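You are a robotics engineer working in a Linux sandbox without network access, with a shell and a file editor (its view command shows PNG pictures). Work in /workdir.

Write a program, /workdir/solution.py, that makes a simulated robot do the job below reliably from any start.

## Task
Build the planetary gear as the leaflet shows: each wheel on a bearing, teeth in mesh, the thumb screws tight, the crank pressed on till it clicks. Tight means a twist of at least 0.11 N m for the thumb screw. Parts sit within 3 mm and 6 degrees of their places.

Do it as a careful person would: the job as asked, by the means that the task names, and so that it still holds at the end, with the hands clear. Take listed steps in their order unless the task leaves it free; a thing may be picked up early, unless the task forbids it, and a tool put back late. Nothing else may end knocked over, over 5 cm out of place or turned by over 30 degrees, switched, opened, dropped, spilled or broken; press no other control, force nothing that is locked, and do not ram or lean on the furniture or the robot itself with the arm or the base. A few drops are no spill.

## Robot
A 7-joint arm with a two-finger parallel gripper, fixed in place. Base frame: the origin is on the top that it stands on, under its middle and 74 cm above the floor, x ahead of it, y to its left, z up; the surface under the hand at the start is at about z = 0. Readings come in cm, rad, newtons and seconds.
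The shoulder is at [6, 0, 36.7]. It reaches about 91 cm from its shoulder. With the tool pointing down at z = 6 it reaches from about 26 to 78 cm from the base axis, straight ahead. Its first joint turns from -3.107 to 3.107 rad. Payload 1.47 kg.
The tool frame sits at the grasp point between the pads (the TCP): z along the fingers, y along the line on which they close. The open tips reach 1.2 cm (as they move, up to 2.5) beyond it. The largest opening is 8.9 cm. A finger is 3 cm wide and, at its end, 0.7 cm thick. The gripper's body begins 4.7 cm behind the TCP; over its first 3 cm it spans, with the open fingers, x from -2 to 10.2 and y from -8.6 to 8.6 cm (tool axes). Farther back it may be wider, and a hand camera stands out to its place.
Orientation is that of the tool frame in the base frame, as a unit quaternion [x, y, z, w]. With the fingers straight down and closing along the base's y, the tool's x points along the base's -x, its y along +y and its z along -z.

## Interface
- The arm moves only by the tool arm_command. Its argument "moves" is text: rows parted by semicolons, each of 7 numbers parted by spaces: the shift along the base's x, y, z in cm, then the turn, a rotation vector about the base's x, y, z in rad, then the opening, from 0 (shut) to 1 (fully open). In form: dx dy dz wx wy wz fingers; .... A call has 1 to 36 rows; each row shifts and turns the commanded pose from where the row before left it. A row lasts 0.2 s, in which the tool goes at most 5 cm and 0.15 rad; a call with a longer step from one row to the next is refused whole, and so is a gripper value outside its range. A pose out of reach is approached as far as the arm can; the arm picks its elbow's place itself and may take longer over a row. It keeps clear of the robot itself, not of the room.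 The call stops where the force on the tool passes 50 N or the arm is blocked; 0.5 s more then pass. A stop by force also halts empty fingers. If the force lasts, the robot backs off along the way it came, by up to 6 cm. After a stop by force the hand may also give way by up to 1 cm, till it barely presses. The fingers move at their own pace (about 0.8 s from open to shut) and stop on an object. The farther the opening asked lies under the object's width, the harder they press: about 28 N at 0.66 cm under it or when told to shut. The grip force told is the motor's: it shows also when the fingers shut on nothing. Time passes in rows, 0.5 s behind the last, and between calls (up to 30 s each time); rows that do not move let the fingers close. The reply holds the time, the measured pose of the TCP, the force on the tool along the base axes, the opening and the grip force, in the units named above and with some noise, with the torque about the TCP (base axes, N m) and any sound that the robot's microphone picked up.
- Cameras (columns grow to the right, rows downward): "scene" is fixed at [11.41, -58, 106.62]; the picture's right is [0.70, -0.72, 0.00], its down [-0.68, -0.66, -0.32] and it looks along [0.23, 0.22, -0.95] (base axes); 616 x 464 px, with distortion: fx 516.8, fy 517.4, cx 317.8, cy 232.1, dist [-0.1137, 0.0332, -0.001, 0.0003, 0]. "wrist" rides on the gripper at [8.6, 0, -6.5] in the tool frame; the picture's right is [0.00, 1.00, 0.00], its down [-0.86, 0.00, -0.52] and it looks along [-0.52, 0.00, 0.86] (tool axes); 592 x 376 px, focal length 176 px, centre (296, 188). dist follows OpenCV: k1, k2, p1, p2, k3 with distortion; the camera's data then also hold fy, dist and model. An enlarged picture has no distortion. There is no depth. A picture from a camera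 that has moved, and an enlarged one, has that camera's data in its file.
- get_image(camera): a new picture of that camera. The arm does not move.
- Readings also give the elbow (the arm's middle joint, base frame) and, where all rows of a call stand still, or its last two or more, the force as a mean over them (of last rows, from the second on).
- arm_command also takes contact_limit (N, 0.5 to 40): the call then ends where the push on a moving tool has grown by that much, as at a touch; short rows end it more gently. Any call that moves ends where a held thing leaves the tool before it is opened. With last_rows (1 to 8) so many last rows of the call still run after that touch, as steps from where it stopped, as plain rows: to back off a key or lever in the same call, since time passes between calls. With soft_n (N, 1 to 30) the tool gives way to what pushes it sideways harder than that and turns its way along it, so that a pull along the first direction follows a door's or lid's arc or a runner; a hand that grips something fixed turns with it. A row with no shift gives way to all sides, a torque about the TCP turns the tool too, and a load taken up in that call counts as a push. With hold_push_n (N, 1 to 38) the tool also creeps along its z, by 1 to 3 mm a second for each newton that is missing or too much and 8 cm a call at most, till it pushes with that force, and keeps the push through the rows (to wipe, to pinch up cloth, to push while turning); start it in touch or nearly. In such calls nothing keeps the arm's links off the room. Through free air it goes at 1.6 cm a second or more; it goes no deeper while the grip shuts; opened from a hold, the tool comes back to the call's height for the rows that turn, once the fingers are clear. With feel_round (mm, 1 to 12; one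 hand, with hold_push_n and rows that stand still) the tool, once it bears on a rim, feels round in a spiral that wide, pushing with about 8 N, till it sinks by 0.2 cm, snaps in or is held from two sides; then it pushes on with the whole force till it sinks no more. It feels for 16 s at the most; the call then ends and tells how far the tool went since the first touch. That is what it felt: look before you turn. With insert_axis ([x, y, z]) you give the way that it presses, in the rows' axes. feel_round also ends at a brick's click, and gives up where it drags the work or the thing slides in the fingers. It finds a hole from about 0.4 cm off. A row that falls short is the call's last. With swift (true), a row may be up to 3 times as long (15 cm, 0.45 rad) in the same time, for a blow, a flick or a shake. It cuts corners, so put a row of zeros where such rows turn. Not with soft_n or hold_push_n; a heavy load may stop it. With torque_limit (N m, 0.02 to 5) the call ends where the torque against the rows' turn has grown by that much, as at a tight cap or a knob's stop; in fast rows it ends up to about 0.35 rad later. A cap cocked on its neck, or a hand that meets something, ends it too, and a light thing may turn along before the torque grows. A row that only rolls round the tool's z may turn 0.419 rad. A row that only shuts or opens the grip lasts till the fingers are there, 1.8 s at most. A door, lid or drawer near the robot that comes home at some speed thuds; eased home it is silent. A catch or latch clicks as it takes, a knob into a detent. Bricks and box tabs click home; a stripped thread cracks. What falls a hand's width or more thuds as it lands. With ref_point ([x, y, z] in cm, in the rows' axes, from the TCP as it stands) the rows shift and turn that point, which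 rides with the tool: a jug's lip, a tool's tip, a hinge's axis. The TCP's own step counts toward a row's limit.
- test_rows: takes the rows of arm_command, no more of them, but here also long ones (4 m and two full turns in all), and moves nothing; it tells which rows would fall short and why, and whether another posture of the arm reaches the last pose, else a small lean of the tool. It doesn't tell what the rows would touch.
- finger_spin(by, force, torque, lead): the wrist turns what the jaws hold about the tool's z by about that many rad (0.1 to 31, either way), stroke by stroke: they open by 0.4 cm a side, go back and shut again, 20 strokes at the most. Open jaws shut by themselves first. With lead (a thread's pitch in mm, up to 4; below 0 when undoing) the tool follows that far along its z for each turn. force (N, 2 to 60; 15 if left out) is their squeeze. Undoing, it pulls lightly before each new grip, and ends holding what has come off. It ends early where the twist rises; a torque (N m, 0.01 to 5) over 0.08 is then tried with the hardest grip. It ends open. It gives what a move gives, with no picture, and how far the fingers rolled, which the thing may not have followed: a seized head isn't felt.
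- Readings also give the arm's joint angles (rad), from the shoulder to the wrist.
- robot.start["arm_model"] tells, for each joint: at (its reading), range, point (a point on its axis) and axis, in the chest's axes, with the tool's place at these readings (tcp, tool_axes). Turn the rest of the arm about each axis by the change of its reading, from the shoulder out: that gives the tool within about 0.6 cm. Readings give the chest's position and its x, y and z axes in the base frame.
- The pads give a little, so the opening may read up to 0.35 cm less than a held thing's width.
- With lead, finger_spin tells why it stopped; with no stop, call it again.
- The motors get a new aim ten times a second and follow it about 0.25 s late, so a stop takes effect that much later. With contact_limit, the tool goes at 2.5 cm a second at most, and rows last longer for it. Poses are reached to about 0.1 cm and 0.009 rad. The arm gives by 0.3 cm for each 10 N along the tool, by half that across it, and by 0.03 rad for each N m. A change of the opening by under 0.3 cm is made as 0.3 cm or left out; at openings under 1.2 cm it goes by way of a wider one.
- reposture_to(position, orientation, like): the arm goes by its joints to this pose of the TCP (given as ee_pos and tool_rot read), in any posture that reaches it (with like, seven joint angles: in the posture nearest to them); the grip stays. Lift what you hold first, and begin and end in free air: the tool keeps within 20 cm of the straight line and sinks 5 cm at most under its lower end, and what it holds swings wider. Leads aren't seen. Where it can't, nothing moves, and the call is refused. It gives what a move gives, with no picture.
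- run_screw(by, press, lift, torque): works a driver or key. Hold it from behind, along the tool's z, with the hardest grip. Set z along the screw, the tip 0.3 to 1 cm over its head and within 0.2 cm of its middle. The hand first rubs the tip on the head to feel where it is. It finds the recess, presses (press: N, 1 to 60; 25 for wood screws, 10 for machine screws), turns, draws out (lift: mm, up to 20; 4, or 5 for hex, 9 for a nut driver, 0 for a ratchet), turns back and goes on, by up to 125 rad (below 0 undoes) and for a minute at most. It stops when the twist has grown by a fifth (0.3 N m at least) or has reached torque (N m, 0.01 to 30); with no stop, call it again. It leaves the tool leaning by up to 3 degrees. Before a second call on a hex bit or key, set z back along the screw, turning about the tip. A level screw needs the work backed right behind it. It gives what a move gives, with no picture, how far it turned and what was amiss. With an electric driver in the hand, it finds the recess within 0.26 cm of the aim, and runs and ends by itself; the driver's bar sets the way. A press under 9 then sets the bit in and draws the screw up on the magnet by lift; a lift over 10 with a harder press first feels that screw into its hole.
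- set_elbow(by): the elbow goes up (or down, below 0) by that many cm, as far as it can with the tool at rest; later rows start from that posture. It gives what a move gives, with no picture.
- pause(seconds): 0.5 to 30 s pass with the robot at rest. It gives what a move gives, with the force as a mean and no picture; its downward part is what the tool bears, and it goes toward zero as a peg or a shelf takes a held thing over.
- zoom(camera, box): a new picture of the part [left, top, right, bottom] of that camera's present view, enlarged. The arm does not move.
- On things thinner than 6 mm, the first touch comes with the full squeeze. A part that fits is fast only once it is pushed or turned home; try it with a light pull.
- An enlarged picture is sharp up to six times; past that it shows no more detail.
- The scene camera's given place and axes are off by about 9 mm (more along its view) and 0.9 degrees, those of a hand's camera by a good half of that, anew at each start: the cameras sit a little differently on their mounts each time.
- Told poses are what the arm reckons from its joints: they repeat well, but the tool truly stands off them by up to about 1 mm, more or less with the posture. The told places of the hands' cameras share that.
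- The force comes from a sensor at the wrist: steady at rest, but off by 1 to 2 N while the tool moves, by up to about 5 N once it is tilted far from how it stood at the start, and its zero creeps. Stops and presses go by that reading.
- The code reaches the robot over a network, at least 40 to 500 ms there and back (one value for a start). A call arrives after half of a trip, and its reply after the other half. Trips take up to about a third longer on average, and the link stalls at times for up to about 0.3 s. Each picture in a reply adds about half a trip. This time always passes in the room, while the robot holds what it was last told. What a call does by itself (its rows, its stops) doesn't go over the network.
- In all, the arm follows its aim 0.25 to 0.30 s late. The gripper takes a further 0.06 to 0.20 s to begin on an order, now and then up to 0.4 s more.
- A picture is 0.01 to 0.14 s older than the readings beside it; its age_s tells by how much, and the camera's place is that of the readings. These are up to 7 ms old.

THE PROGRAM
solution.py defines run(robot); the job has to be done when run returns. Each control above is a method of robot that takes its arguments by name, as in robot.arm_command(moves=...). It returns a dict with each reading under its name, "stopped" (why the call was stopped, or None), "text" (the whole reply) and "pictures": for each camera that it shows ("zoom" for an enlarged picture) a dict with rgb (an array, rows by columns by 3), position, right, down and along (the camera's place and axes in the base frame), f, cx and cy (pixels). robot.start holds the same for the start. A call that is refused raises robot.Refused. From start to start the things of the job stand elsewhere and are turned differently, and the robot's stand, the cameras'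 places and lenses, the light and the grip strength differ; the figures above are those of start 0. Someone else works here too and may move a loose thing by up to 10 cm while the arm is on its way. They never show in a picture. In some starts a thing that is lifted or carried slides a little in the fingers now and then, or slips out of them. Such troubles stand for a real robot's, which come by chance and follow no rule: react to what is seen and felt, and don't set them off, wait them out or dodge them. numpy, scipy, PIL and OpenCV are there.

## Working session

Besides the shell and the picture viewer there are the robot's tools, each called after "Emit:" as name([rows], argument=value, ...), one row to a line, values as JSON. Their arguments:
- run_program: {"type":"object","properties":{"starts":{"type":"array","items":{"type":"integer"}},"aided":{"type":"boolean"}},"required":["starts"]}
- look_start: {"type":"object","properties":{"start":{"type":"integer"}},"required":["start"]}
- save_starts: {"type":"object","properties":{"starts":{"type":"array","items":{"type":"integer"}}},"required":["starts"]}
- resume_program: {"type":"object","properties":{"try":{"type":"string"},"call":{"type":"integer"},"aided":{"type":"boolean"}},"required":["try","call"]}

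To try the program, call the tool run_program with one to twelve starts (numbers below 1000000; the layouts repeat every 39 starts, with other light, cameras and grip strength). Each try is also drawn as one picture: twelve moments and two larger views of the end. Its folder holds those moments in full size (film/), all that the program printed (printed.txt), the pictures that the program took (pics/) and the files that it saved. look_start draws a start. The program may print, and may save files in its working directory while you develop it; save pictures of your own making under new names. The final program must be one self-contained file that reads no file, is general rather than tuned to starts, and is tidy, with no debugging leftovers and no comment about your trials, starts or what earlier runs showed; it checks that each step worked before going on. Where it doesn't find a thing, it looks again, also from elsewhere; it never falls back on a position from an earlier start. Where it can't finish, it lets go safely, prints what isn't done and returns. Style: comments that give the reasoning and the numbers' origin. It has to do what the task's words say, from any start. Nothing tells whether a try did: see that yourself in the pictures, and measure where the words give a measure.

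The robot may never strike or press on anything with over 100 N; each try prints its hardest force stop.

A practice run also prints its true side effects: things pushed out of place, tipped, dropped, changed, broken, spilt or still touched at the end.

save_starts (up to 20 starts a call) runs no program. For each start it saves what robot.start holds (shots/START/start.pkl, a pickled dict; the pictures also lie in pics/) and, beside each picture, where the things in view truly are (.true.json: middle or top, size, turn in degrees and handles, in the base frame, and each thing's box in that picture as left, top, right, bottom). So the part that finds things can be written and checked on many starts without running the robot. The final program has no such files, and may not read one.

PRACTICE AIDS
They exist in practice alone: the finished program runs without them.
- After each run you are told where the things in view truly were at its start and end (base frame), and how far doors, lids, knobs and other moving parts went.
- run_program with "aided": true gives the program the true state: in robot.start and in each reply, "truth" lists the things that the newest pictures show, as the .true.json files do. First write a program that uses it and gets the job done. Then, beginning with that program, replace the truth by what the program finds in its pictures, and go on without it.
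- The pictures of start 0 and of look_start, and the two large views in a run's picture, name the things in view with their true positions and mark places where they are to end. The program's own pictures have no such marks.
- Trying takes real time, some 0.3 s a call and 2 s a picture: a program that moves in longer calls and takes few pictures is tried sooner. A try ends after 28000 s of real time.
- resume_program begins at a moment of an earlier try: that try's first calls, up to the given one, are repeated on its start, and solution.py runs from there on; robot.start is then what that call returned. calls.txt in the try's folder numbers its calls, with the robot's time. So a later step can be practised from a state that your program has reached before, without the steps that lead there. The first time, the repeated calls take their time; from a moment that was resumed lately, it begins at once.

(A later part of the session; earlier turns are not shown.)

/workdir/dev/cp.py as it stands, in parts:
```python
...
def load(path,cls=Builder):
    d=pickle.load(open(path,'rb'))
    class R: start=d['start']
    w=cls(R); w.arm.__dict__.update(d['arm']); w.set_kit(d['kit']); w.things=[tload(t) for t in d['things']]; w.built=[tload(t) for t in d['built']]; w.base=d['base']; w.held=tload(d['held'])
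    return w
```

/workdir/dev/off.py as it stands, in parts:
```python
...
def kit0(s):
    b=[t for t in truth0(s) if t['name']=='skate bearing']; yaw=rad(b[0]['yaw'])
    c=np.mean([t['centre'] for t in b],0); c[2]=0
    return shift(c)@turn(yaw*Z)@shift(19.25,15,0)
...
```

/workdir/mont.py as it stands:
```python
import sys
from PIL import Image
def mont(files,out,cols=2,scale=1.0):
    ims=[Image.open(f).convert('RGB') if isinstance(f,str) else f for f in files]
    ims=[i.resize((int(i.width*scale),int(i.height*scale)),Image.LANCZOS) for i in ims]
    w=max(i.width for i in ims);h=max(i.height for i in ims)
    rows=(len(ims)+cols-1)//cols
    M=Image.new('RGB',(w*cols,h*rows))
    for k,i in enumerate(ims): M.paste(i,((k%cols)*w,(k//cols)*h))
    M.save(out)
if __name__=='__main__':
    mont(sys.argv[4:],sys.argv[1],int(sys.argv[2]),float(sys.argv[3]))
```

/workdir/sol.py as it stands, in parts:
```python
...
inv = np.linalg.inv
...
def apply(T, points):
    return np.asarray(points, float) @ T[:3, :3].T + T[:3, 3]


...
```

```bash
cd /workdir && cat > dev/seq.py <<'EOF'
"""Lists the pictures of a clean run with the camera's place in the kit frame and the aim point."""
import sys,os; sys.path.insert(0,'/workdir/dev')
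from off import *
def pics(s,run='026'):
    K=kit0(s%39); calls=[l.split() for l in open(f'/workdir/runs/{run}_start{s}/calls.txt')]; out=[]
    for f in glob.glob(f'/workdir/runs/{run}_start{s}/pics/*_zoom.json'):
        n=int(os.path.basename(f).split('_')[0]); d=json.load(open(f)); e=np.array(d['position'])
        ray=np.array(d['along'])+np.array(d['right'])*(296-d['cx'])/d['f']+np.array(d['down'])*(188-d['cy'])/d['f']
        aim=e+ray*(1.7-e[2])/ray[2]; out.append((n,apply(inv(K),e),apply(inv(K),aim),d['f']/176))
    return sorted(out,key=first)
if __name__=='__main__':
    for n,e,a,z in pics(int(sys.argv[1])):
        if int(sys.argv[2])<=n<=int(sys.argv[3]): print(f'{n}:z{e[2]:.0f}>({a[0]:.0f},{a[1]:.0f})',end=' ')
    print()
EOF
python3 dev/seq.py 23 700 1450; echo; python3 dev/seq.py 28 600 1200
```

```text
700:z14>(7,-14) 707:z20>(-13,-3) 708:z20>(1,1) 722:z17>(21,11) 724:z16>(21,11) 728:z14>(20,11) 734:z20>(-7,-3) 735:z20>(0,1) 747:z21>(26,-3) 749:z20>(25,-2) 753:z13>(25,-4) 763:z28>(22,-13) 766:z28>(37,-13) 768:z28>(37,8) 770:z28>(22,8) 772:z21>(26,-2) 774:z20>(25,-3) 778:z13>(24,-3) 784:z21>(-1,1) 785:z21>(1,1) 797:z20>(1,1) 800:z17>(27,9) 802:z16>(27,9) 810:z18>(26,8) 816:z16>(-105,-51) 817:z16>(1,0) 831:z20>(-1,-0) 832:z20>(2,-0) 952:z20>(1,-1) 955:z17>(19,-16) 957:z16>(19,-16) 960:z12>(20,-16) 968:z11>(3,-10) 979:z17>(8,-14) 981:z16>(8,-14) 985:z19>(7,-14) 993:z14>(-126,491) 994:z14>(2,-0) 1006:z20>(0,2) 1007:z20>(-5,-6) 1127:z20>(-5,-6) 1130:z16>(-1,-20) 1132:z15>(-1,-20) 1134:z15>(-1,-20) 1136:z15>(0,-21) 1138:z15>(0,-20) 1140:z15>(1,-21) 1142:z15>(0,-20) 1144:z33>(-10,-15) 1146:z28>(6,-13) 1148:z16>(36,-9) 1150:z15>(36,-9) 1152:z16>(0,-21) 1154:z15>(0,-21) 1157:z16>(36,-9) 1159:z15>(36,-9) 1162:z16>(35,-8) 1168:z28>(22,-13) 1170:z28>(37,-13) 1172:z28>(37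,8) 1174:z28>(22,9) 1176:z16>(36,-8) 1178:z15>(36,-9) 1180:z16>(36,-9) 1182:z15>(36,-9) 1186:z8>(34,-10) 1192:z28>(22,-13) 1194:z28>(37,-13) 1196:z28>(37,8) 1198:z28>(21,8) 1200:z16>(36,-9) 1202:z15>(36,-9) 1204:z16>(36,-8) 1207:z15>(36,-9) 1211:z11>(35,-8) 1217:z28>(22,-14) 1219:z28>(37,-14) 1221:z28>(37,8) 1223:z28>(22,8) 1225:z16>(36,-8) 1227:z15>(36,-8) 1232:z13>(35,-9) 1247:z15>(21,-0) 1254:z17>(20,3) 1256:z16>(20,3) 1261:z18>(21,2) 1267:z14>(808,-57) 1268:z14>(0,1) 1280:z20>(0,1) 1281:z20>(-1,-2) 1400:z20>(-1,-1) 1403:z21>(4,-23) 1405:z20>(4,-22) 1408:z11>(3,-21) 1420:z18>(23,6) 1427:z23>(21,6) 1429:z22>(20,5) 1433:z13>(21,4) 1444:z33>(-10,-15) 1446:z28>(6,-13) 1448:z28>(6,9) 1450:z28>(-11,8) 

607:z20>(-3,0) 610:z17>(19,-1) 612:z16>(19,-1) 616:z14>(18,-1) 625:z13>(15,6) 632:z17>(16,2) 634:z16>(16,2) 638:z18>(14,2) 645:z14>(1324,263) 646:z14>(-0,0) 662:z20>(1,-0) 663:z20>(-3,8) 778:z20>(3,7) 781:z17>(30,-13) 783:z16>(30,-12) 785:z22>(29,-19) 787:z21>(29,-19) 790:z18>(28,-12) 806:z17>(16,4) 813:z16>(15,2) 816:z16>(15,2) 820:z19>(14,2) 828:z15>(-20,79) 829:z15>(2,1) 844:z20>(-0,1) 845:z20>(-6,-6) 965:z20>(-6,-6) 968:z16>(34,-5) 970:z15>(34,-4) 974:z12>(34,-5) 980:z28>(21,-13) 982:z28>(36,-12) 984:z28>(36,9) 987:z28>(21,9) 989:z16>(34,-5) 991:z16>(34,-5) 995:z12>(33,-4) 1001:z28>(21,-13) 1003:z28>(36,-13) 1005:z28>(36,8) 1007:z28>(21,8) 1009:z16>(34,-5) 1011:z16>(34,-4) 1016:z16>(34,-4) 1023:z18>(22,3) 1031:z16>(22,2) 1033:z16>(22,2) 1036:z19>(22,2) 1042:z14>(1228,-388) 1043:z14>(-2,2) 1055:z20>(-0,1) 1056:z20>(-2,-1) 1174:z20>(-2,0) 1177:z22>(29,-19) 1179:z21>(29,-19) 1187:z19>(26,-20) 1194:z8>(-37,20) 
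```

```bash
cd /workdir && ls && diff -r src src_v026 | head -120; wc -l final_v026.py solution.py
```

```text
__pycache__
build.sh
dev
final.py
final_v026.py
mont.py
pics
runs
shots
sol.py
solution.py
src
src_v016
src_v017
src_v020
src_v021
src_v024
src_v025
src_v026
start0
v
diff -r src/20_kit.py src_v026/20_kit.py
23,24c23,24
< # The plate under the robot, in the base frame: from and to along x, y and z. It overhangs the table.
< STAND = ((-15, 14.05), (-13.05, 23), (0, 10.05))
---
> # The plate under the robot, in the base frame: from and to along x, y and z.
> STAND = ((-15, 15), (-13.5, 23), (0, 10.5))
diff -r src/55_grasps.py src_v026/55_grasps.py
22,24d21
< # Further headings for want of room, and what they add to the width: a planet is then held by the
< # tips of two teeth.
< IN_BETWEEN = dict.fromkeys(("bearing", "spacer", "screw"), [(PI / 24, 0)]) | {"planet": [(PI / 12, 0.14)]}
98,100c95,97
<     leans = [(0, 0.6), (0, 1.2), (0.15, -0.6), (0.35, 0.2), (0.6, 0), (0.9, 0), (0.55, 0.5), (0.62, 0.9)]
<     turns = [(0, 0)] + IN_BETWEEN.get(kind, [])
<     for (low, angle, width, cost), (more, wider) in itertools.product(STANDING[kind], turns):
---
>     leans = [(0, 0.6), (0, 1.2), (0.15, -0.6), (0.35, 0.2), (0.6, 0), (0.9, 0)]
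>     turns = (0, PI / 24) if kind in ("bearing", "spacer", "screw") else (0,)
>     for (low, angle, width, cost), more in itertools.product(STANDING[kind], turns):
103,105c100,101
<             sunk = low - max(slide * np.sin(lean), 0) * up   # keeps the pads' slanting edge on the part
<             found.append(Grasp(pinch(sunk, up, polar(1, angle + more), width + wider, lean, slide), width + wider, up,
<                                cost + abs(lean) + abs(slide) + 3 * wider, False))
---
>             found.append(Grasp(pinch(low, up, polar(1, angle + more), width, lean, slide), width, up,
>                                cost + abs(lean) + abs(slide), False))
  2625 final_v026.py
  2656 solution.py
  5281 total
```

```bash
cd /workdir && cp final_v026.py solution.py && cat build.sh && wc -l src/*.py && cat dev/fake2.py && cat dev/t_near.py
```

```text
#!/bin/bash
# usage: build.sh [dev files...]   (concatenates the sources; dev files are appended)
cd /workdir; cat src/*.py > sol.py; cat sol.py "$@" > solution.py; python3 -m py_compile solution.py
   112 src/10_head.py
   105 src/20_kit.py
   245 src/30_arm.py
   178 src/40_view.py
   107 src/45_findkit.py
   178 src/46_survey.py
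   366 src/47_measure.py
    77 src/50_map.py
   156 src/55_grasps.py
   281 src/60_job.py
   196 src/70_handle.py
   236 src/72_fetch.py
   200 src/75_fit.py
   207 src/80_build.py
    12 src/90_run.py
  2656 total
"""Dry run: kinematic fake robot, perfect perception, collision check against the true heights."""
import sys; sys.path.insert(0,'/workdir/dev')
from off import *
import sol, traceback
class Fake:
    class Refused(Exception): pass
    def __init__(s,n):
        s.start=Dummy(n).start; s.kin=Kinematics(s.start); s.T=told_pose(s.start); s.q=np.array(s.start['joint angles']); s.o=8.87; s.t=0; s.calls=0
        s.floor=-99; s.width=0; s.aim=None; s.hit=set(); s.ctx=''; s.pics=0; s.check=None
    def reply(s,stopped=None,F=0,text=''):
        s.calls+=1; s.t+=0.8
        q=s.kin.inverse(s.T)
        if q is not None: s.q=q
        return {'t':s.t,'ee_pos':s.T[:3,3].tolist(),'tool_rot':Rotation.from_matrix(s.T[:3,:3]).as_quat().tolist(),'contact_force':[0,0,F],'wrist_torque':[0,0,0],'opening':s.o,'joint angles':s.q.tolist(),'stopped':stopped,'text':text}
    def arm_command(s,moves,contact_limit=None,torque_limit=None,**k):
        rows=np.array([[float(v) for v in r.split()] for r in moves.split(';')]); assert len(rows)<=36 and np.isfinite(rows).all()
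        pen=getattr(s,'pen',0)
        for r in rows:
            assert norm(r[:3])<=5 and (norm(r[3:6])<=0.15 or (not r[:3].any() and norm(r[3:6])<=.419)),r
            s.t+=max(0.2,norm(r[:3])/2.5) if contact_limit else 0.2
            o=max(r[6]*8.88,s.width); s.t+=abs(o-s.o)*0.1; s.o=o
            s.T=shift(r[:3]-pen*Z)@about(s.T[:3,3],r[3:6])@s.T
            pen=max(0,s.floor-s.T[2,3]); s.T[2,3]+=pen
            if s.check: s.check()
            if torque_limit:
                s.turned+=-r[5]
                if s.turned>38: s.spun=1; return s.reply('the torque grew')
            if pen and contact_limit: s.pen=0; return s.reply('touch')
        s.pen=pen
        return dict(s.reply(F=pen/0.04),heard='snap' if pen>.5 and 'crank' in s.ctx else '')
    def reposture_to(s,position,orientation,like):
        s.T=told_pose(dict(ee_pos=position,tool_rot=orientation)); s.t+=3; return s.reply()
    def zoom(s,camera,box):
        p=dict(s.start['pictures']['wrist']); C=s.T@CAMERA; k=592/(box[2]-box[0]); s.t+=.5; s.pics+=1
        p.update(right=C[:3,0],down=C[:3,1],along=C[:3,2],position=C[:3,3],f=p['f']*k,cx=(p['cx']-box[0])*k,cy=(p['cy']-box[1])*k); p.pop('fy',0)
        return {'pictures':{'zoom':p}}
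def dry(n,steps=None,verbose=False):
    pose=None
    if isinstance(n,tuple): n,pose=n[0],n[1:]
    rng=np.random.default_rng(n); base=n%32; kit=kit0(base)@shift(0,0,-.03); R=Fake(base)
    if pose: kit=shift(pose[0],pose[1],-.03)@turn(rad(pose[2])*Z); print(pose,end=' ')
    truth=[Thing('bearing',kit@shift(*at,1.4)) for at in BEARING_PEGS]
    H=Heights(kit,lambda x:np.full(len(x),15.5)); H.add(kit,SOLIDS['base'])
    for t in truth: H.add(t.pose,t.solid)
    def put(kind,Rm,at=None):
        for _ in range(3000):
            p=np.array(at if at is not None else (rng.uniform(-28,31),rng.uniform(-22,13)),float); at=None
            T=turn(rng.uniform(0,2*PI)*Z)@Rm; P=Thing(kind,T).points; T=shift(p[0]-P[:,0].mean(),p[1]-P[:,1].mean(),-P[:,2].min())@T
            P=Thing(kind,T).points; on=inside(MAT,P)
            if on.mean()>.8: T=shift(0,0,MAT_TOP)@T
            elif on.any() or P[:,1].min()<-23.8 or P[:,1].max()>15: continue
            t=Thing(kind,kit@T); Q=t.points.copy(); Q[:,2]=kit[2,3]+.9
            r=norm((t.middle-R.kin.shoulder)[:2])
            if H.gap(Q,1.0)>0 and H.gap(Q,.5)>0 and H.gap(Q,0)>0 and r<76 and (r>21 or kind=='ring'): truth.append(t); H.add(t.pose,[np.vstack(t.solid)]); return
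        raise SystemExit('no place')
    I=np.eye(4)
    if pose:
        for k,at,a in [('ring',(-19.5,4),0),('sun',(-3.5,-14.5),0),('planet',(-26.8,-8),0),('planet',(-19.6,-8),20),('planet',(-12.4,-8),40)]:
            t=Thing(k,kit@shift(*at,MAT_TOP)@turn(rad(a)*Z)); truth.append(t); H.add(t.pose,[np.vstack(t.solid)])
    else: put('ring',I,(-19.5,4) if rng.random()<.85 else None)
    put('carrier',I); put('crank',turn(PI/2*X)); pose or put('sun',I)
    for _ in range(3): pose or put('planet',I); put('spacer',I if rng.random()<.8 else LYING); put('screw',LYING)
    def patches():
        out=[]
        for t in truth:
            P=apply(inv(kit),t.points); hull=P[cv2.convexHull(P[:,:2].astype(np.float32),returnPoints=False).ravel()]
            if t.kind in('screw','bearing'): out.append(Survey.patch(w.maps,t.kind,(apply(inv(kit)@t.pose,(0,0,2.)) if t.kind=='screw' else P.mean(0))+polar(1.25,angles(12)),2.8,1.5))
            else: out.append(Survey.patch(w.maps,t.kind,hull,PATCHES[t.kind][1],.8))
        return out
    sol.measure=lambda kind,views,near,kit:(lambda t:(t.pose.copy(),.9) if t and norm((t.middle-near)[:2])<3 else (None,0))(min([t for t in truth if t.kind==kind],key=lambda t:norm(t.middle-near),default=None))
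    def note(what,*a):
        if what=='plan': verbose and print('   plan',a[0],a[1],a[2] and (round(a[2].grasp.cost,2),round(a[2].opening,1),round(float(a[2].grasp.pose[:3,0]@a[2].grasp.up),2)))
        elif what in('TROUBLE',) : print('  ',what,*a)
    sol.note=note; sol.refine=lambda cues,T,*a:(T,.9)
    class B(Builder):
        def survey(s,tiles,aside=np.zeros(3)):
            def add(*a): pass
            s.maps.add=add; Builder.survey(s,tiles,aside)
        def part_fitter(s,thing,margin=.4,loose=False):
            f=Builder.part_fitter(s,thing,margin,loose)
            return lambda start,pivot,spread:(start,.9)
        def heights(s,without=None): return Builder.heights(s,without)
        def locate(s): b=s.base; sol.search_level=lambda *a:np.zeros(4); Builder.locate(s); s.base=b
        def planets_heading(s): Builder.planets_heading(s); return 0.
        def pick(s,thing,pick):
            t=min(truth,key=lambda t:norm(t.middle-thing.middle)); R.skip=t; s.hmap=None; assert norm(t.middle-thing.middle)<.5
            g=s.arm.grip
            def grip(w):
                if w==0: R.width=pick.grasp.width
                g(w)
            s.arm.grip=grip
            try: Builder.pick(s,thing,pick)
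            finally: s.arm.grip=g
            truth.remove(t)
        def let_go(s):
            t=Builder.let_go(s); R.width=0; R.floor=-99
            if norm((t.middle-s.base[:3,3])[:2])>7: truth.append(Thing(t.kind,t.pose@about((0,0,1.105),PI*X) if t.kind=='spacer' and t.pose[2,2]<-.7 else t.pose)); R.skip=truth[-1]
            s.hmap=None; return t
        def move_part(s,thing,seats=()):
            if verbose: at=inv(kit)@thing.pose; print('   move',thing.kind,at[:3,3],'axis',at[:3,2],'reach',round(norm((thing.middle-s.arm.kin.shoulder)[:2])),'rel heading',round(wrap(heading(thing.pose[:3,2])-heading(s.arm.kin.shoulder-thing.middle)),2))
            return Builder.move_part(s,thing,seats)
        def recover(s): raise Hopeless('stop')
        def carry(s,goals,hover,enough=0.):
            g=Builder.carry(s,goals,hover,enough); R.floor=(g@inv(s.held.pose))[2,3]; return g
        def work_in(s,T,step,axis): R.floor=T[2,3]+max(step.bites-.15,0); return Builder.work_in(s,T,step,axis)
        def find_mouth(s,T,step,axis): R.floor=T[2,3]+step.bites-.15; s.touch_at(shift(0,0,step.entry+.35)@T,1,3)
        def tap_in(s,T): R.spun=R.turned=0; R.floor=T[2,3]-LEAD_IN; return Builder.tap_in(s,T)
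        def screw_down(s,free):
            R.width=1.85; r=Builder.screw_down(s,free); R.width=0; return r
        def find_head(s,screw): return s.base@shift(*screw.pose[:2,3],PIN_TOP-LEAD_IN-THREAD*R.spun)
        def press(s,part,spot,opening,start,limit=44):
            R.floor=apply(s.base@part.pose,spot)[2]+tip_reach(opening); r=Builder.press(s,part,spot,opening,start,limit); R.floor=-99; return r
    w=B(R); w.set_kit(kit); w.maps=Survey(kit); w.hmap=None; R.skip=None
    w.maps.things=patches
    def check():
        if w.hmap is None:
            w.hmap=w.fixed.copy()
            for t in truth:
                if t is not R.skip: w.hmap.add(t.pose,t.solid)
            for t in w.built[:-1 if 'screw' in R.ctx and w.built[-1].kind=='screw' and len(w.built)>int(R.ctx[5:])+1 else None]: w.hmap.add(w.base@t.pose,t.solid)
        g=w.hmap.gap(apply(R.T,np.vstack(hand_points(round(R.o,1)))),0.0)
        if g<-0.08 and R.ctx not in R.hit: R.hit.add(R.ctx); print('   COLLISION',R.ctx,round(g,2),apply(inv(kit),R.T[:3,3]),R.o,[f.name for f in traceback.extract_stack() if 'sol.py' in f.filename][-6:])
    R.check=check
    w.survey(TILES); times=[round(R.t)]
    for i,step in enumerate(STEPS):
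        if steps and step.kind not in steps: w.built.append(Thing(step.kind,shift(step.place)@turn(PIN_ANGLES[0]*Z*(step.kind=='carrier')))); continue
        R.ctx=f'{step.kind}{i}'; t0=R.t; c0=time.time(); w.hmap=None
        try: w.do(step)
        except Trouble as e: print('   FAILED',n,R.ctx,e,[(np.round(apply(inv(kit),t.middle),1),round(norm((t.middle-R.kin.shoulder)[:2]))) for t in truth if t.kind==step.kind]); break
        times.append((step.kind[:2],round(R.t-t0),round(time.time()-c0)))
    w.withdraw(); print(n,'t',round(R.t),'calls',R.calls,'pics',R.pics,' '.join(str(t).replace(' ','').replace("'",'') for t in times),flush=True)
if __name__=='__main__':
    for n in eval(sys.argv[1]): dry(n,sys.argv[2].split(',') if len(sys.argv)>2 else None,len(sys.argv)>3)
import sys; sys.path.insert(0,'/workdir/dev')
from off import *
import collections
def world(x,y,a=0,gone=('bearing',),n=22):
    w=Builder(Dummy(n)); kit=shift(x,y,-.03)@turn(rad(a)*Z); w.set_kit(kit)
    w.things=[Thing(k,kit@shift(*at,MAT_TOP)@turn(rad(b)*Z)) for k,at,b in [('planet',(-26.8,-8),0),('ring',(-19.5,4),0),('sun',(-3.5,-14.5),0),('planet',(-19.6,-8),20),('planet',(-12.4,-8),40)]]
    w.things+=[Thing('bearing',kit@shift(*at,1.4)) for at in BEARING_PEGS if 'bearing' not in gone]
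    return w
def why(w,th,G,show=True):
    H=w.heights(th); C=collections.Counter()
    for g in G:
        T=th.pose@g.pose; op=g.width+.6
        fingers,body=(apply(T,p) for p in hand_points(round(op,1)))
        if H.gap(fingers,.12)<-.02: C['fingers']+=1; continue
        if not H.room(T,(op,)): C['body']+=1; continue
        q=w.arm.kin.inverse(T); tag=np.r_[T[:3,2],T[2,0]].round(2)
        if q is None: r='ik'
        elif w.posture(T,H) is None: r='links'
        elif abs(q[6]) > 2.97 or q[5] < -0.1 or abs(q[4]) > 1.7: r='wrist'
        elif w.arm.kin.inverse(shift(0,0,7)@T) is None: r='above'
        elif not H.room(shift(0,0,2)@T,(op,)): r='room2'
        else: r='ok'
        C[r]+=1
        if show: print('  ',r,tag,None if q is None else q.round(2),H.room(T,(op,)))
    print(C)
if __name__=='__main__':
    w=world(43.5,-2.2); w.things=w.things[:3]; th=w.things[0]; print(w.arm.kin.range)
    why(w,th,grasps_of(th)); why(w,th,awkward_grasps(th),False)
```

```bash
cd /workdir && cat src/20_kit.py src/55_grasps.py
```

```text
# ---------------------------------------------------------------- the kit
# Kit frame: origin on the table under the centre pin, x along the mat towards the screw
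# rack, y towards the single planet pin and the leaflets.

MAT = (-31.0, 31.0, -20.0, 13.0)       # x from, x to, y from, y to
MAT_TOP = 0.8
TABLE_EDGE = -24.0
PLATE, PLATE_TOP = (-7.5, 7.5, -7.5, 7.5), 2.8
TRACK_RADII, TRACK_TOP = (5.8, 6.4), 3.0   # the white track that carries the ring gear
PIN_ANGLES = rad([90, 210, 330])
PINS = polar(3.6, PIN_ANGLES)          # pitch radii of sun and planet: 2 x 12 teeth x 3 mm / 2
PIN_TOP, PIN_HOLE = 6.64, 0.25
CENTRE_PIN_TOP = 6.1
COLLAR_TOP = 3.05                      # the bearings rest on a collar round each pin
BEARING_PEGS = [(x, -15.0) for x in (-27.5, -22.0, -16.5, -11.0)]
SPACER_PEGS = [(x, -6.0) for x in (15.0, 20.0, 25.0)]
RACK = (13.5, 26.5, -13.9, -12.1)
RACK_SOCKETS = [(x, -13.0) for x in (15.0, 20.0, 25.0)]
RACK_TOP, RACK_BOSS = 1.94, 0.6        # height and radius of a socket
LABEL = (-29.9, -19.7, -19.5, -17.9)
LEAFLET_FOOT = (15.5, 23.0)            # the leaflets stand no nearer; farther off they do not hinder
REAR = 32.0                            # the hand stays this side of it: a wall rises from y = 45 on
# The plate under the robot, in the base frame: from and to along x, y and z. It overhangs the table.
STAND = ((-15, 14.05), (-13.05, 23), (0, 10.05))


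def prism(outline, low, high):
    outline = np.asarray(outline, float)[:, :2]
    return np.vstack([np.c_[outline, np.full(len(outline), z)] for z in (low, high)])


def cylinder(radius, low, high, centre=(0, 0), sides=32):
    return prism(polar(radius, angles(sides))[:, :2] + np.asarray(centre)[:2], low, high)


def turned(profile, centre=(0, 0)):
    """A convex body of revolution from its (radius, height) corners."""
    return np.vstack([polar(radius, angles(32), z) + (*centre, 0) for radius, z in profile])


def block(box, low, high):
    x0, x1, y0, y1 = box
    return prism([(x0, y0), (x1, y0), (x1, y1), (x0, y1)], low, high)


def edges_of(box, low, high):
    x0, x1, y0, y1 = box
    return [block(side, low, high) for side in ((x0, x1, y0, y0), (x0, x1, y1, y1), (x0, x0, y0, y1), (x1, x1, y0, y1))]


def inside(box, points, margin=0.0):
    x, y = points[..., 0], points[..., 1]
    return ((x > box[0] - margin) & (x < box[1] + margin)
            & (y > box[2] - margin) & (y < box[3] + margin))


def wheel():
    """A 12-tooth wheel with a tooth along x; the teeth end in roofs that guide them into mesh."""
    flank = [(1.4, 0.23), (1.7, 0.26), (1.9, 0.21), (2.1, 0.06)]
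    tooth = np.vstack([prism(flank + [(r, -w) for r, w in flank], 0.25, 1.15),
                       block((1.4, 2.08, -0.03, 0.03), 0, 1.4)])
    return [cylinder(1.48, 0, 1.4)] + [apply(turn(a * Z), tooth) for a in angles(12)]


def spoke(length, half_width, low, high):
    return np.vstack([block((0, length, -half_width, half_width), low, high),
                      cylinder(half_width, low, high, (length, 0))])


# Each part is a union of convex pieces, in a frame at the middle of its underside, z up.
SHAPES = {
    "bearing": [cylinder(1.1, 0, 0.7)],
    "planet": wheel(),
    "sun": wheel() + [cylinder(1.0, 1.4, 5.35), turned([(0.71, 5.35), (0.71, 6.36), (0.6, 6.6)])],
    "ring": [cylinder(6.56, 0, 1.6, sides=72)],
    "spacer": [turned([(0.61, 0), (0.655, 0.04), (0.655, 2.17), (0.61, 2.21)])],
    "carrier": [cylinder(1.83, 0.03, 0.77)] + [apply(turn(a * Z), spoke(3.6, 1.03, 0.03, 0.77))
                                               for a in angles(3)],
    "screw": [cylinder(0.22, 0, 1.25), cylinder(0.6, 1.25, 1.5), cylinder(0.95, 1.5, 2.52)],
    "crank": [turned([(1.17, 0), (1.3, 0.14), (1.3, 1.13), (1.17, 1.27)]),
              np.vstack([block((0, 4.95, -0.69, 0.69), 0.14, 1.13), block((0, 4.95, -0.55, 0.55), 0, 1.27)]),
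              turned([(0.74, 0), (0.88, 0.14), (0.88, 1.13), (0.74, 1.27)], (4.95, 0))],
}
# The crank's knob is black, so it is no part of the green outline.
KNOB = [cylinder(0.47, 1.27, 1.55, (4.95, 0)),
        turned([(0.47, 1.55), (0.76, 1.95), (0.76, 3.84), (0.58, 4.12)], (4.95, 0))]
RING_WALL = (5.1, 6.55)                    # from the tips of its teeth to its outside
SOLIDS = dict(SHAPES, crank=SHAPES["crank"] + KNOB, ring=[
    prism([polar(r, a + s * PI / 36) for r in RING_WALL for s in (-1, 1)], 0, 1.6) for a in angles(36)])
SOLIDS["base"] = ([block(PLATE, MAT_TOP, PLATE_TOP), cylinder(0.42, PLATE_TOP, CENTRE_PIN_TOP)]
                  + [cylinder(0.42, PLATE_TOP, PIN_TOP, pin) for pin in PINS]
                  + [apply(turn(a * Z), block((*TRACK_RADII, -0.6, 0.6), PLATE_TOP, TRACK_TOP)) for a in angles(36)])
PEGS = ([cylinder(0.35, MAT_TOP, 2.1, at) for at in BEARING_PEGS + SPACER_PEGS]
        + [cylinder(0.78, MAT_TOP, 1.4, at) for at in BEARING_PEGS])
PLANET_POCKET = 1.13                       # radius of the hole in its underside
SHAFT = [cylinder(1.0, 3.9, 5.35), SHAPES["sun"][-1]]   # what shows of the sun above the carrier
SCREW_TOP, SCREW_RIM = 2.52, 0.925         # the rim runs midway through the knurl
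LEAD_IN, THREAD = 0.58, 0.52               # a screw sinks so far into its pin, then turns down so far
PITCH = 0.08
SEAL = (0.605, 0.914)                      # radii of the dark ring on a bearing's face
# Hue of the coloured parts in degrees, and how far it may be off.
HUES = {"planet": (44, 11), "sun": (356, 14), "ring": (221, 25), "spacer": (40, 15),
        "carrier": (20, 11), "crank": (130, 30)}


# ---------------------------------------------------------------- grasps

# pose: of the tool, in the part's frame; up: the way in, likewise; fitting: the part can be put
# in its place with this grasp.
Grasp = collections.namedtuple("Grasp", "pose width up cost fitting")

# For a standing part: where the finger tips go, the heading of the closing axis, the width and
# a cost. Wheels are taken between two teeth, so that each pad bears on two and squares them;
# the ring by its wall, with the inner pad on the teeth 15 degrees to either side.
STANDING = {
    "bearing": [((0, 0, 0.1), a, 2.2, 0) for a in angles(24)],
    "planet": [((0, 0, z), a + PI / 12, 4.06, 2 * z - 0.3) for a in angles(12) for z in (0.15, 0.55)],
    "sun": [((0, 0, 3.0), a, 2.0, 0) for a in angles(24)],
    "ring": [(polar(5.74, a, z), a + flip, 1.62, z - 0.45) for a in angles(18) + PI / 36
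             for flip in (0, PI) for z in (0.45, 0.85)],
    "spacer": [((0, 0, z), a, 1.3, 2 * z - 1.9) for a in angles(24) for z in (0.95, 1.35)],
    "carrier": [(polar(r, a, 0.1), a + side, 2.0, 2 * (r - 3.3)) for a in angles(3)
                for side in (PI / 2, -PI / 2) for r in (3.3, 3.9)],
    "screw": [((0, 0, 1.7), a, 1.9, 0) for a in angles(24)],
    "crank": [((0, 0, 0.12), side, 2.55, 0) for side in (PI / 2, -PI / 2)],
}
# Further headings for want of room, and what they add to the width: a planet is then held by the
# tips of two teeth.
IN_BETWEEN = dict.fromkeys(("bearing", "spacer", "screw"), [(PI / 24, 0)]) | {"planet": [(PI / 12, 0.14)]}
# For a lying part: points on the axis of its round stretch, and its width there.
ON_ITS_SIDE = {
    "bearing": ([(0, 0, 0.35)], 2.2),
    "planet": ([(0, 0, 0.7), (0, 0, 1.4)], 4.06),
    "sun": ([(0, 0, 3.4), (0, 0, 4.4)], 2.0),
    "spacer": ([(0, 0, z) for z in (1.1, 1.5, 0.7, 1.85, 0.35)], 1.3),
    "screw": ([(0, 0, z) for z in (2.0, 2.35, 1.65)], 1.9),
    "crank": ([(4.95, 0, z) for z in (3.0, 3.5)], 1.52),
}
# Where that will not do, it is moved first, taken by its ends: points between them, the width,
# and how far past those points the tips may go. A screw's tip would slip off the pad's edge.
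BY_ITS_ENDS = {
    "bearing": ([(0, 0, 0.35)], 0.7, (0.45, 0.1)),
    "planet": ([(0, 0, 0.7)], 1.4, (0.45, 0.1)),
    "spacer": ([(0, 0, 1.1)], 2.21, (0.45, 0.1)),
    "screw": ([(0, 0, 1.26)], 2.52, (0.6, 0.4)),
    "crank": ([(x, 0, 0.635) for x in (2.4, 1.2, 0)], 1.27, (0.45, 0.1)),
}


def pinch(low, up, closing, width, lean, slide=0.0):
    """The tool leaning about its closing axis, with the lowest of its pads at `low`."""
    along = apply(turn(lean * closing), -up)
    R = np.eye(4)
    R[:3, :3] = np.stack([np.cross(closing, along), closing, along], 1)
    corner = PAD_HALF - PAD_CORNER
    x = -np.sign(R[:3, 0] @ up) * corner * min(1, abs(lean) / 0.35) + slide
    rise = PAD_CORNER + (corner - abs(x)) * abs(np.sin(lean))
    return shift(low + rise * up) @ R @ shift(-x, 0, PAD_CORNER - tip_reach(width))


@functools.lru_cache(maxsize=None)
def faces_of(kind):
    return [ConvexHull(piece).equations for piece in SOLIDS[kind]]


def fouls(kind, grasp):
    """Whether the hand, a little open, would be in the part itself at the grasp or just above it."""
    points = apply(grasp.pose, np.vstack(hand_points(round(grasp.width + 0.6, 1))))
    points = points[norm(points, axis=1) < 8]
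    points = np.vstack([points, points + 0.7 * grasp.up])
    return any(((points @ faces[:, :3].T + faces[:, 3]).max(1, initial=-1) < 0).any() for faces in faces_of(kind))


def grasps_of(thing):
    """The plain ways to take a part as it lies, the plainest first."""
    up = thing.pose[2, :3]
    if abs(up[2]) > 0.7:
        return standing_grasps(thing.kind, np.sign(up[2]))
    return lying_grasps(thing.kind, round(heading(up), 3)) if thing.kind in ON_ITS_SIDE else []


def usable(kind, grasps):
    return sorted((grasp for grasp in grasps if not fouls(kind, grasp)), key=lambda grasp: grasp.cost)


@functools.lru_cache(maxsize=None)
def standing_grasps(kind, way_up):
    up, top, found = way_up * Z, np.vstack(SHAPES[kind])[:, 2].max(), []
    fitting_lean = -0.55 if kind == "screw" else 0   # the camera has to see a screw from the side
    for low, angle, width, cost in STANDING[kind]:
        low = np.array(low) if way_up > 0 else np.r_[low[:2], top - 0.12]
        leans = [(0, 0.8), (0.2, 0), (0.35, 0), (0.55, 0), (0.8, 0), (0.8, 0.7)]
        for lean, slide in [(0, 0), *leans, *-np.array(leans)]:
            found.append(Grasp(pinch(low, up, polar(1, angle), width, lean, slide), width, up,
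                               cost + 3 * abs(lean) + abs(slide), lean == fitting_lean and way_up > 0))
    return usable(kind, found)


@functools.lru_cache(maxsize=None)
def edge_grasps(kind, way_up):
    """For a standing part that is hemmed in: high up on it, with no more than an edge of the pads."""
    up, top, found = way_up * Z, np.vstack(SHAPES[kind])[:, 2].max(), []
    leans = [(0, 0.6), (0, 1.2), (0.15, -0.6), (0.35, 0.2), (0.6, 0), (0.9, 0), (0.55, 0.5), (0.62, 0.9)]
    turns = [(0, 0)] + IN_BETWEEN.get(kind, [])
    for (low, angle, width, cost), (more, wider) in itertools.product(STANDING[kind], turns):
        low = np.array(low) + 0.22 * Z if way_up > 0 else np.r_[low[:2], top - 0.35]
        for lean, slide in [(0, 0), *leans, *-np.array(leans)]:
            sunk = low - max(slide * np.sin(lean), 0) * up   # keeps the pads' slanting edge on the part
            found.append(Grasp(pinch(sunk, up, polar(1, angle + more), width + wider, lean, slide), width + wider, up,
                               cost + abs(lean) + abs(slide) + 3 * wider, False))
    return usable(kind, found)


@functools.lru_cache(maxsize=None)
def lying_grasps(kind, roll_angle):
    up, (points, width), found = polar(1, roll_angle), ON_ITS_SIDE[kind], []
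    for (order, point), side, lean, spare in itertools.product(
            enumerate(points), (1, -1), rad([0, 15, -15, 30, -30, 38, -38, 45, -45, 52, -52, 60, -60]), (0.14, 0.35)):
        pose = pinch(np.array(point) - min(width / 2 - spare, 1.0) * up, up, side * np.cross(Z, up), width, lean)
        # A screw cannot stand, so it goes straight to its pin: taken aslant over its head, with the
        # camera seeing it from the side.
        fitting = kind == "screw" and pose[2, 2] < -0.7 and pose[:3, 0] @ up > 0 and point[2] > 1.9
        cost = 0.2 * order + abs(abs(lean) - 0.85 * fitting) + 0.5 * fitting + 4 * spare
        found.append(Grasp(pose, width, up, cost, fitting))
    return usable(kind, found)


def awkward_grasps(thing):
    """For a part that lies beside the mat's edge or at the end of the arm's reach: the tips go
    barely past its widest, and the hand may lean round its axis or be a little askew to it."""
    kind, vertical, found = thing.kind, thing.pose[2, :3], []
    if abs(vertical[2]) > 0.7:
        return edge_grasps(kind, np.sign(vertical[2]))
    if kind not in ON_ITS_SIDE:
        return []
    points, width = ON_ITS_SIDE[kind]
    leans = [(0, 0.5), (0, 1.0), (0.22, 0), (0.22, 0.9), (0.45, 0), (0.45, 0.5), (0.7, 0)]
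    for side, roll, askew, (lean, slide), depth in itertools.product(
            (1, -1), (0, 0.2, -0.2, 0.4, -0.4), (0, 0.3, -0.3), [(0, 0), *leans, *-np.array(leans)], (0.3, 0.1)):
        up = polar(1, heading(vertical) + roll)
        closing, span = apply(turn(askew * up), side * np.cross(Z, up)), width + 0.6 * abs(askew)
        cost = 1.2 + abs(roll) + 4 * abs(askew) + 0.6 * abs(lean) + 0.3 * abs(slide) - 4 * depth
        found.append(Grasp(pinch(points[0] - depth * up, up, closing, span, lean, slide), span, up, cost, False))
    up, (ends, length, depths) = polar(1, heading(vertical)), BY_ITS_ENDS.get(kind, ([], 0, []))
    for point, side, lean, depth in itertools.product(ends, (1, -1), (0, 0.3, -0.3, 0.55, -0.55), depths):
        if abs(vertical[2]) < 0.2:
            found.append(Grasp(pinch(point - depth * up, up, side * Z, length, lean), length, up,
                               1 + abs(lean) - 2 * depth + (kind == "screw"), False))
    return usable(kind, found)


def resting(kind, up, spot, yaw):
    """The pose of a part that lies on a spot with its own direction `up` upwards."""
    if kind == "sun" and abs(up[2]) < 0.7:   # its shaft sinks till the end of it bears
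        up = polar(np.sin(SUN_LEAN), heading(up), np.cos(SUN_LEAN))
    R = turn(yaw * Z) @ (DOWN if up[2] < -0.99 else turn(swing(up, Z)))
    points = Thing(kind, R).points
    middle = (points.min(0) + points.max(0)) / 2
    return shift(spot - np.r_[middle[:2], points[:, 2].min()]) @ R
```

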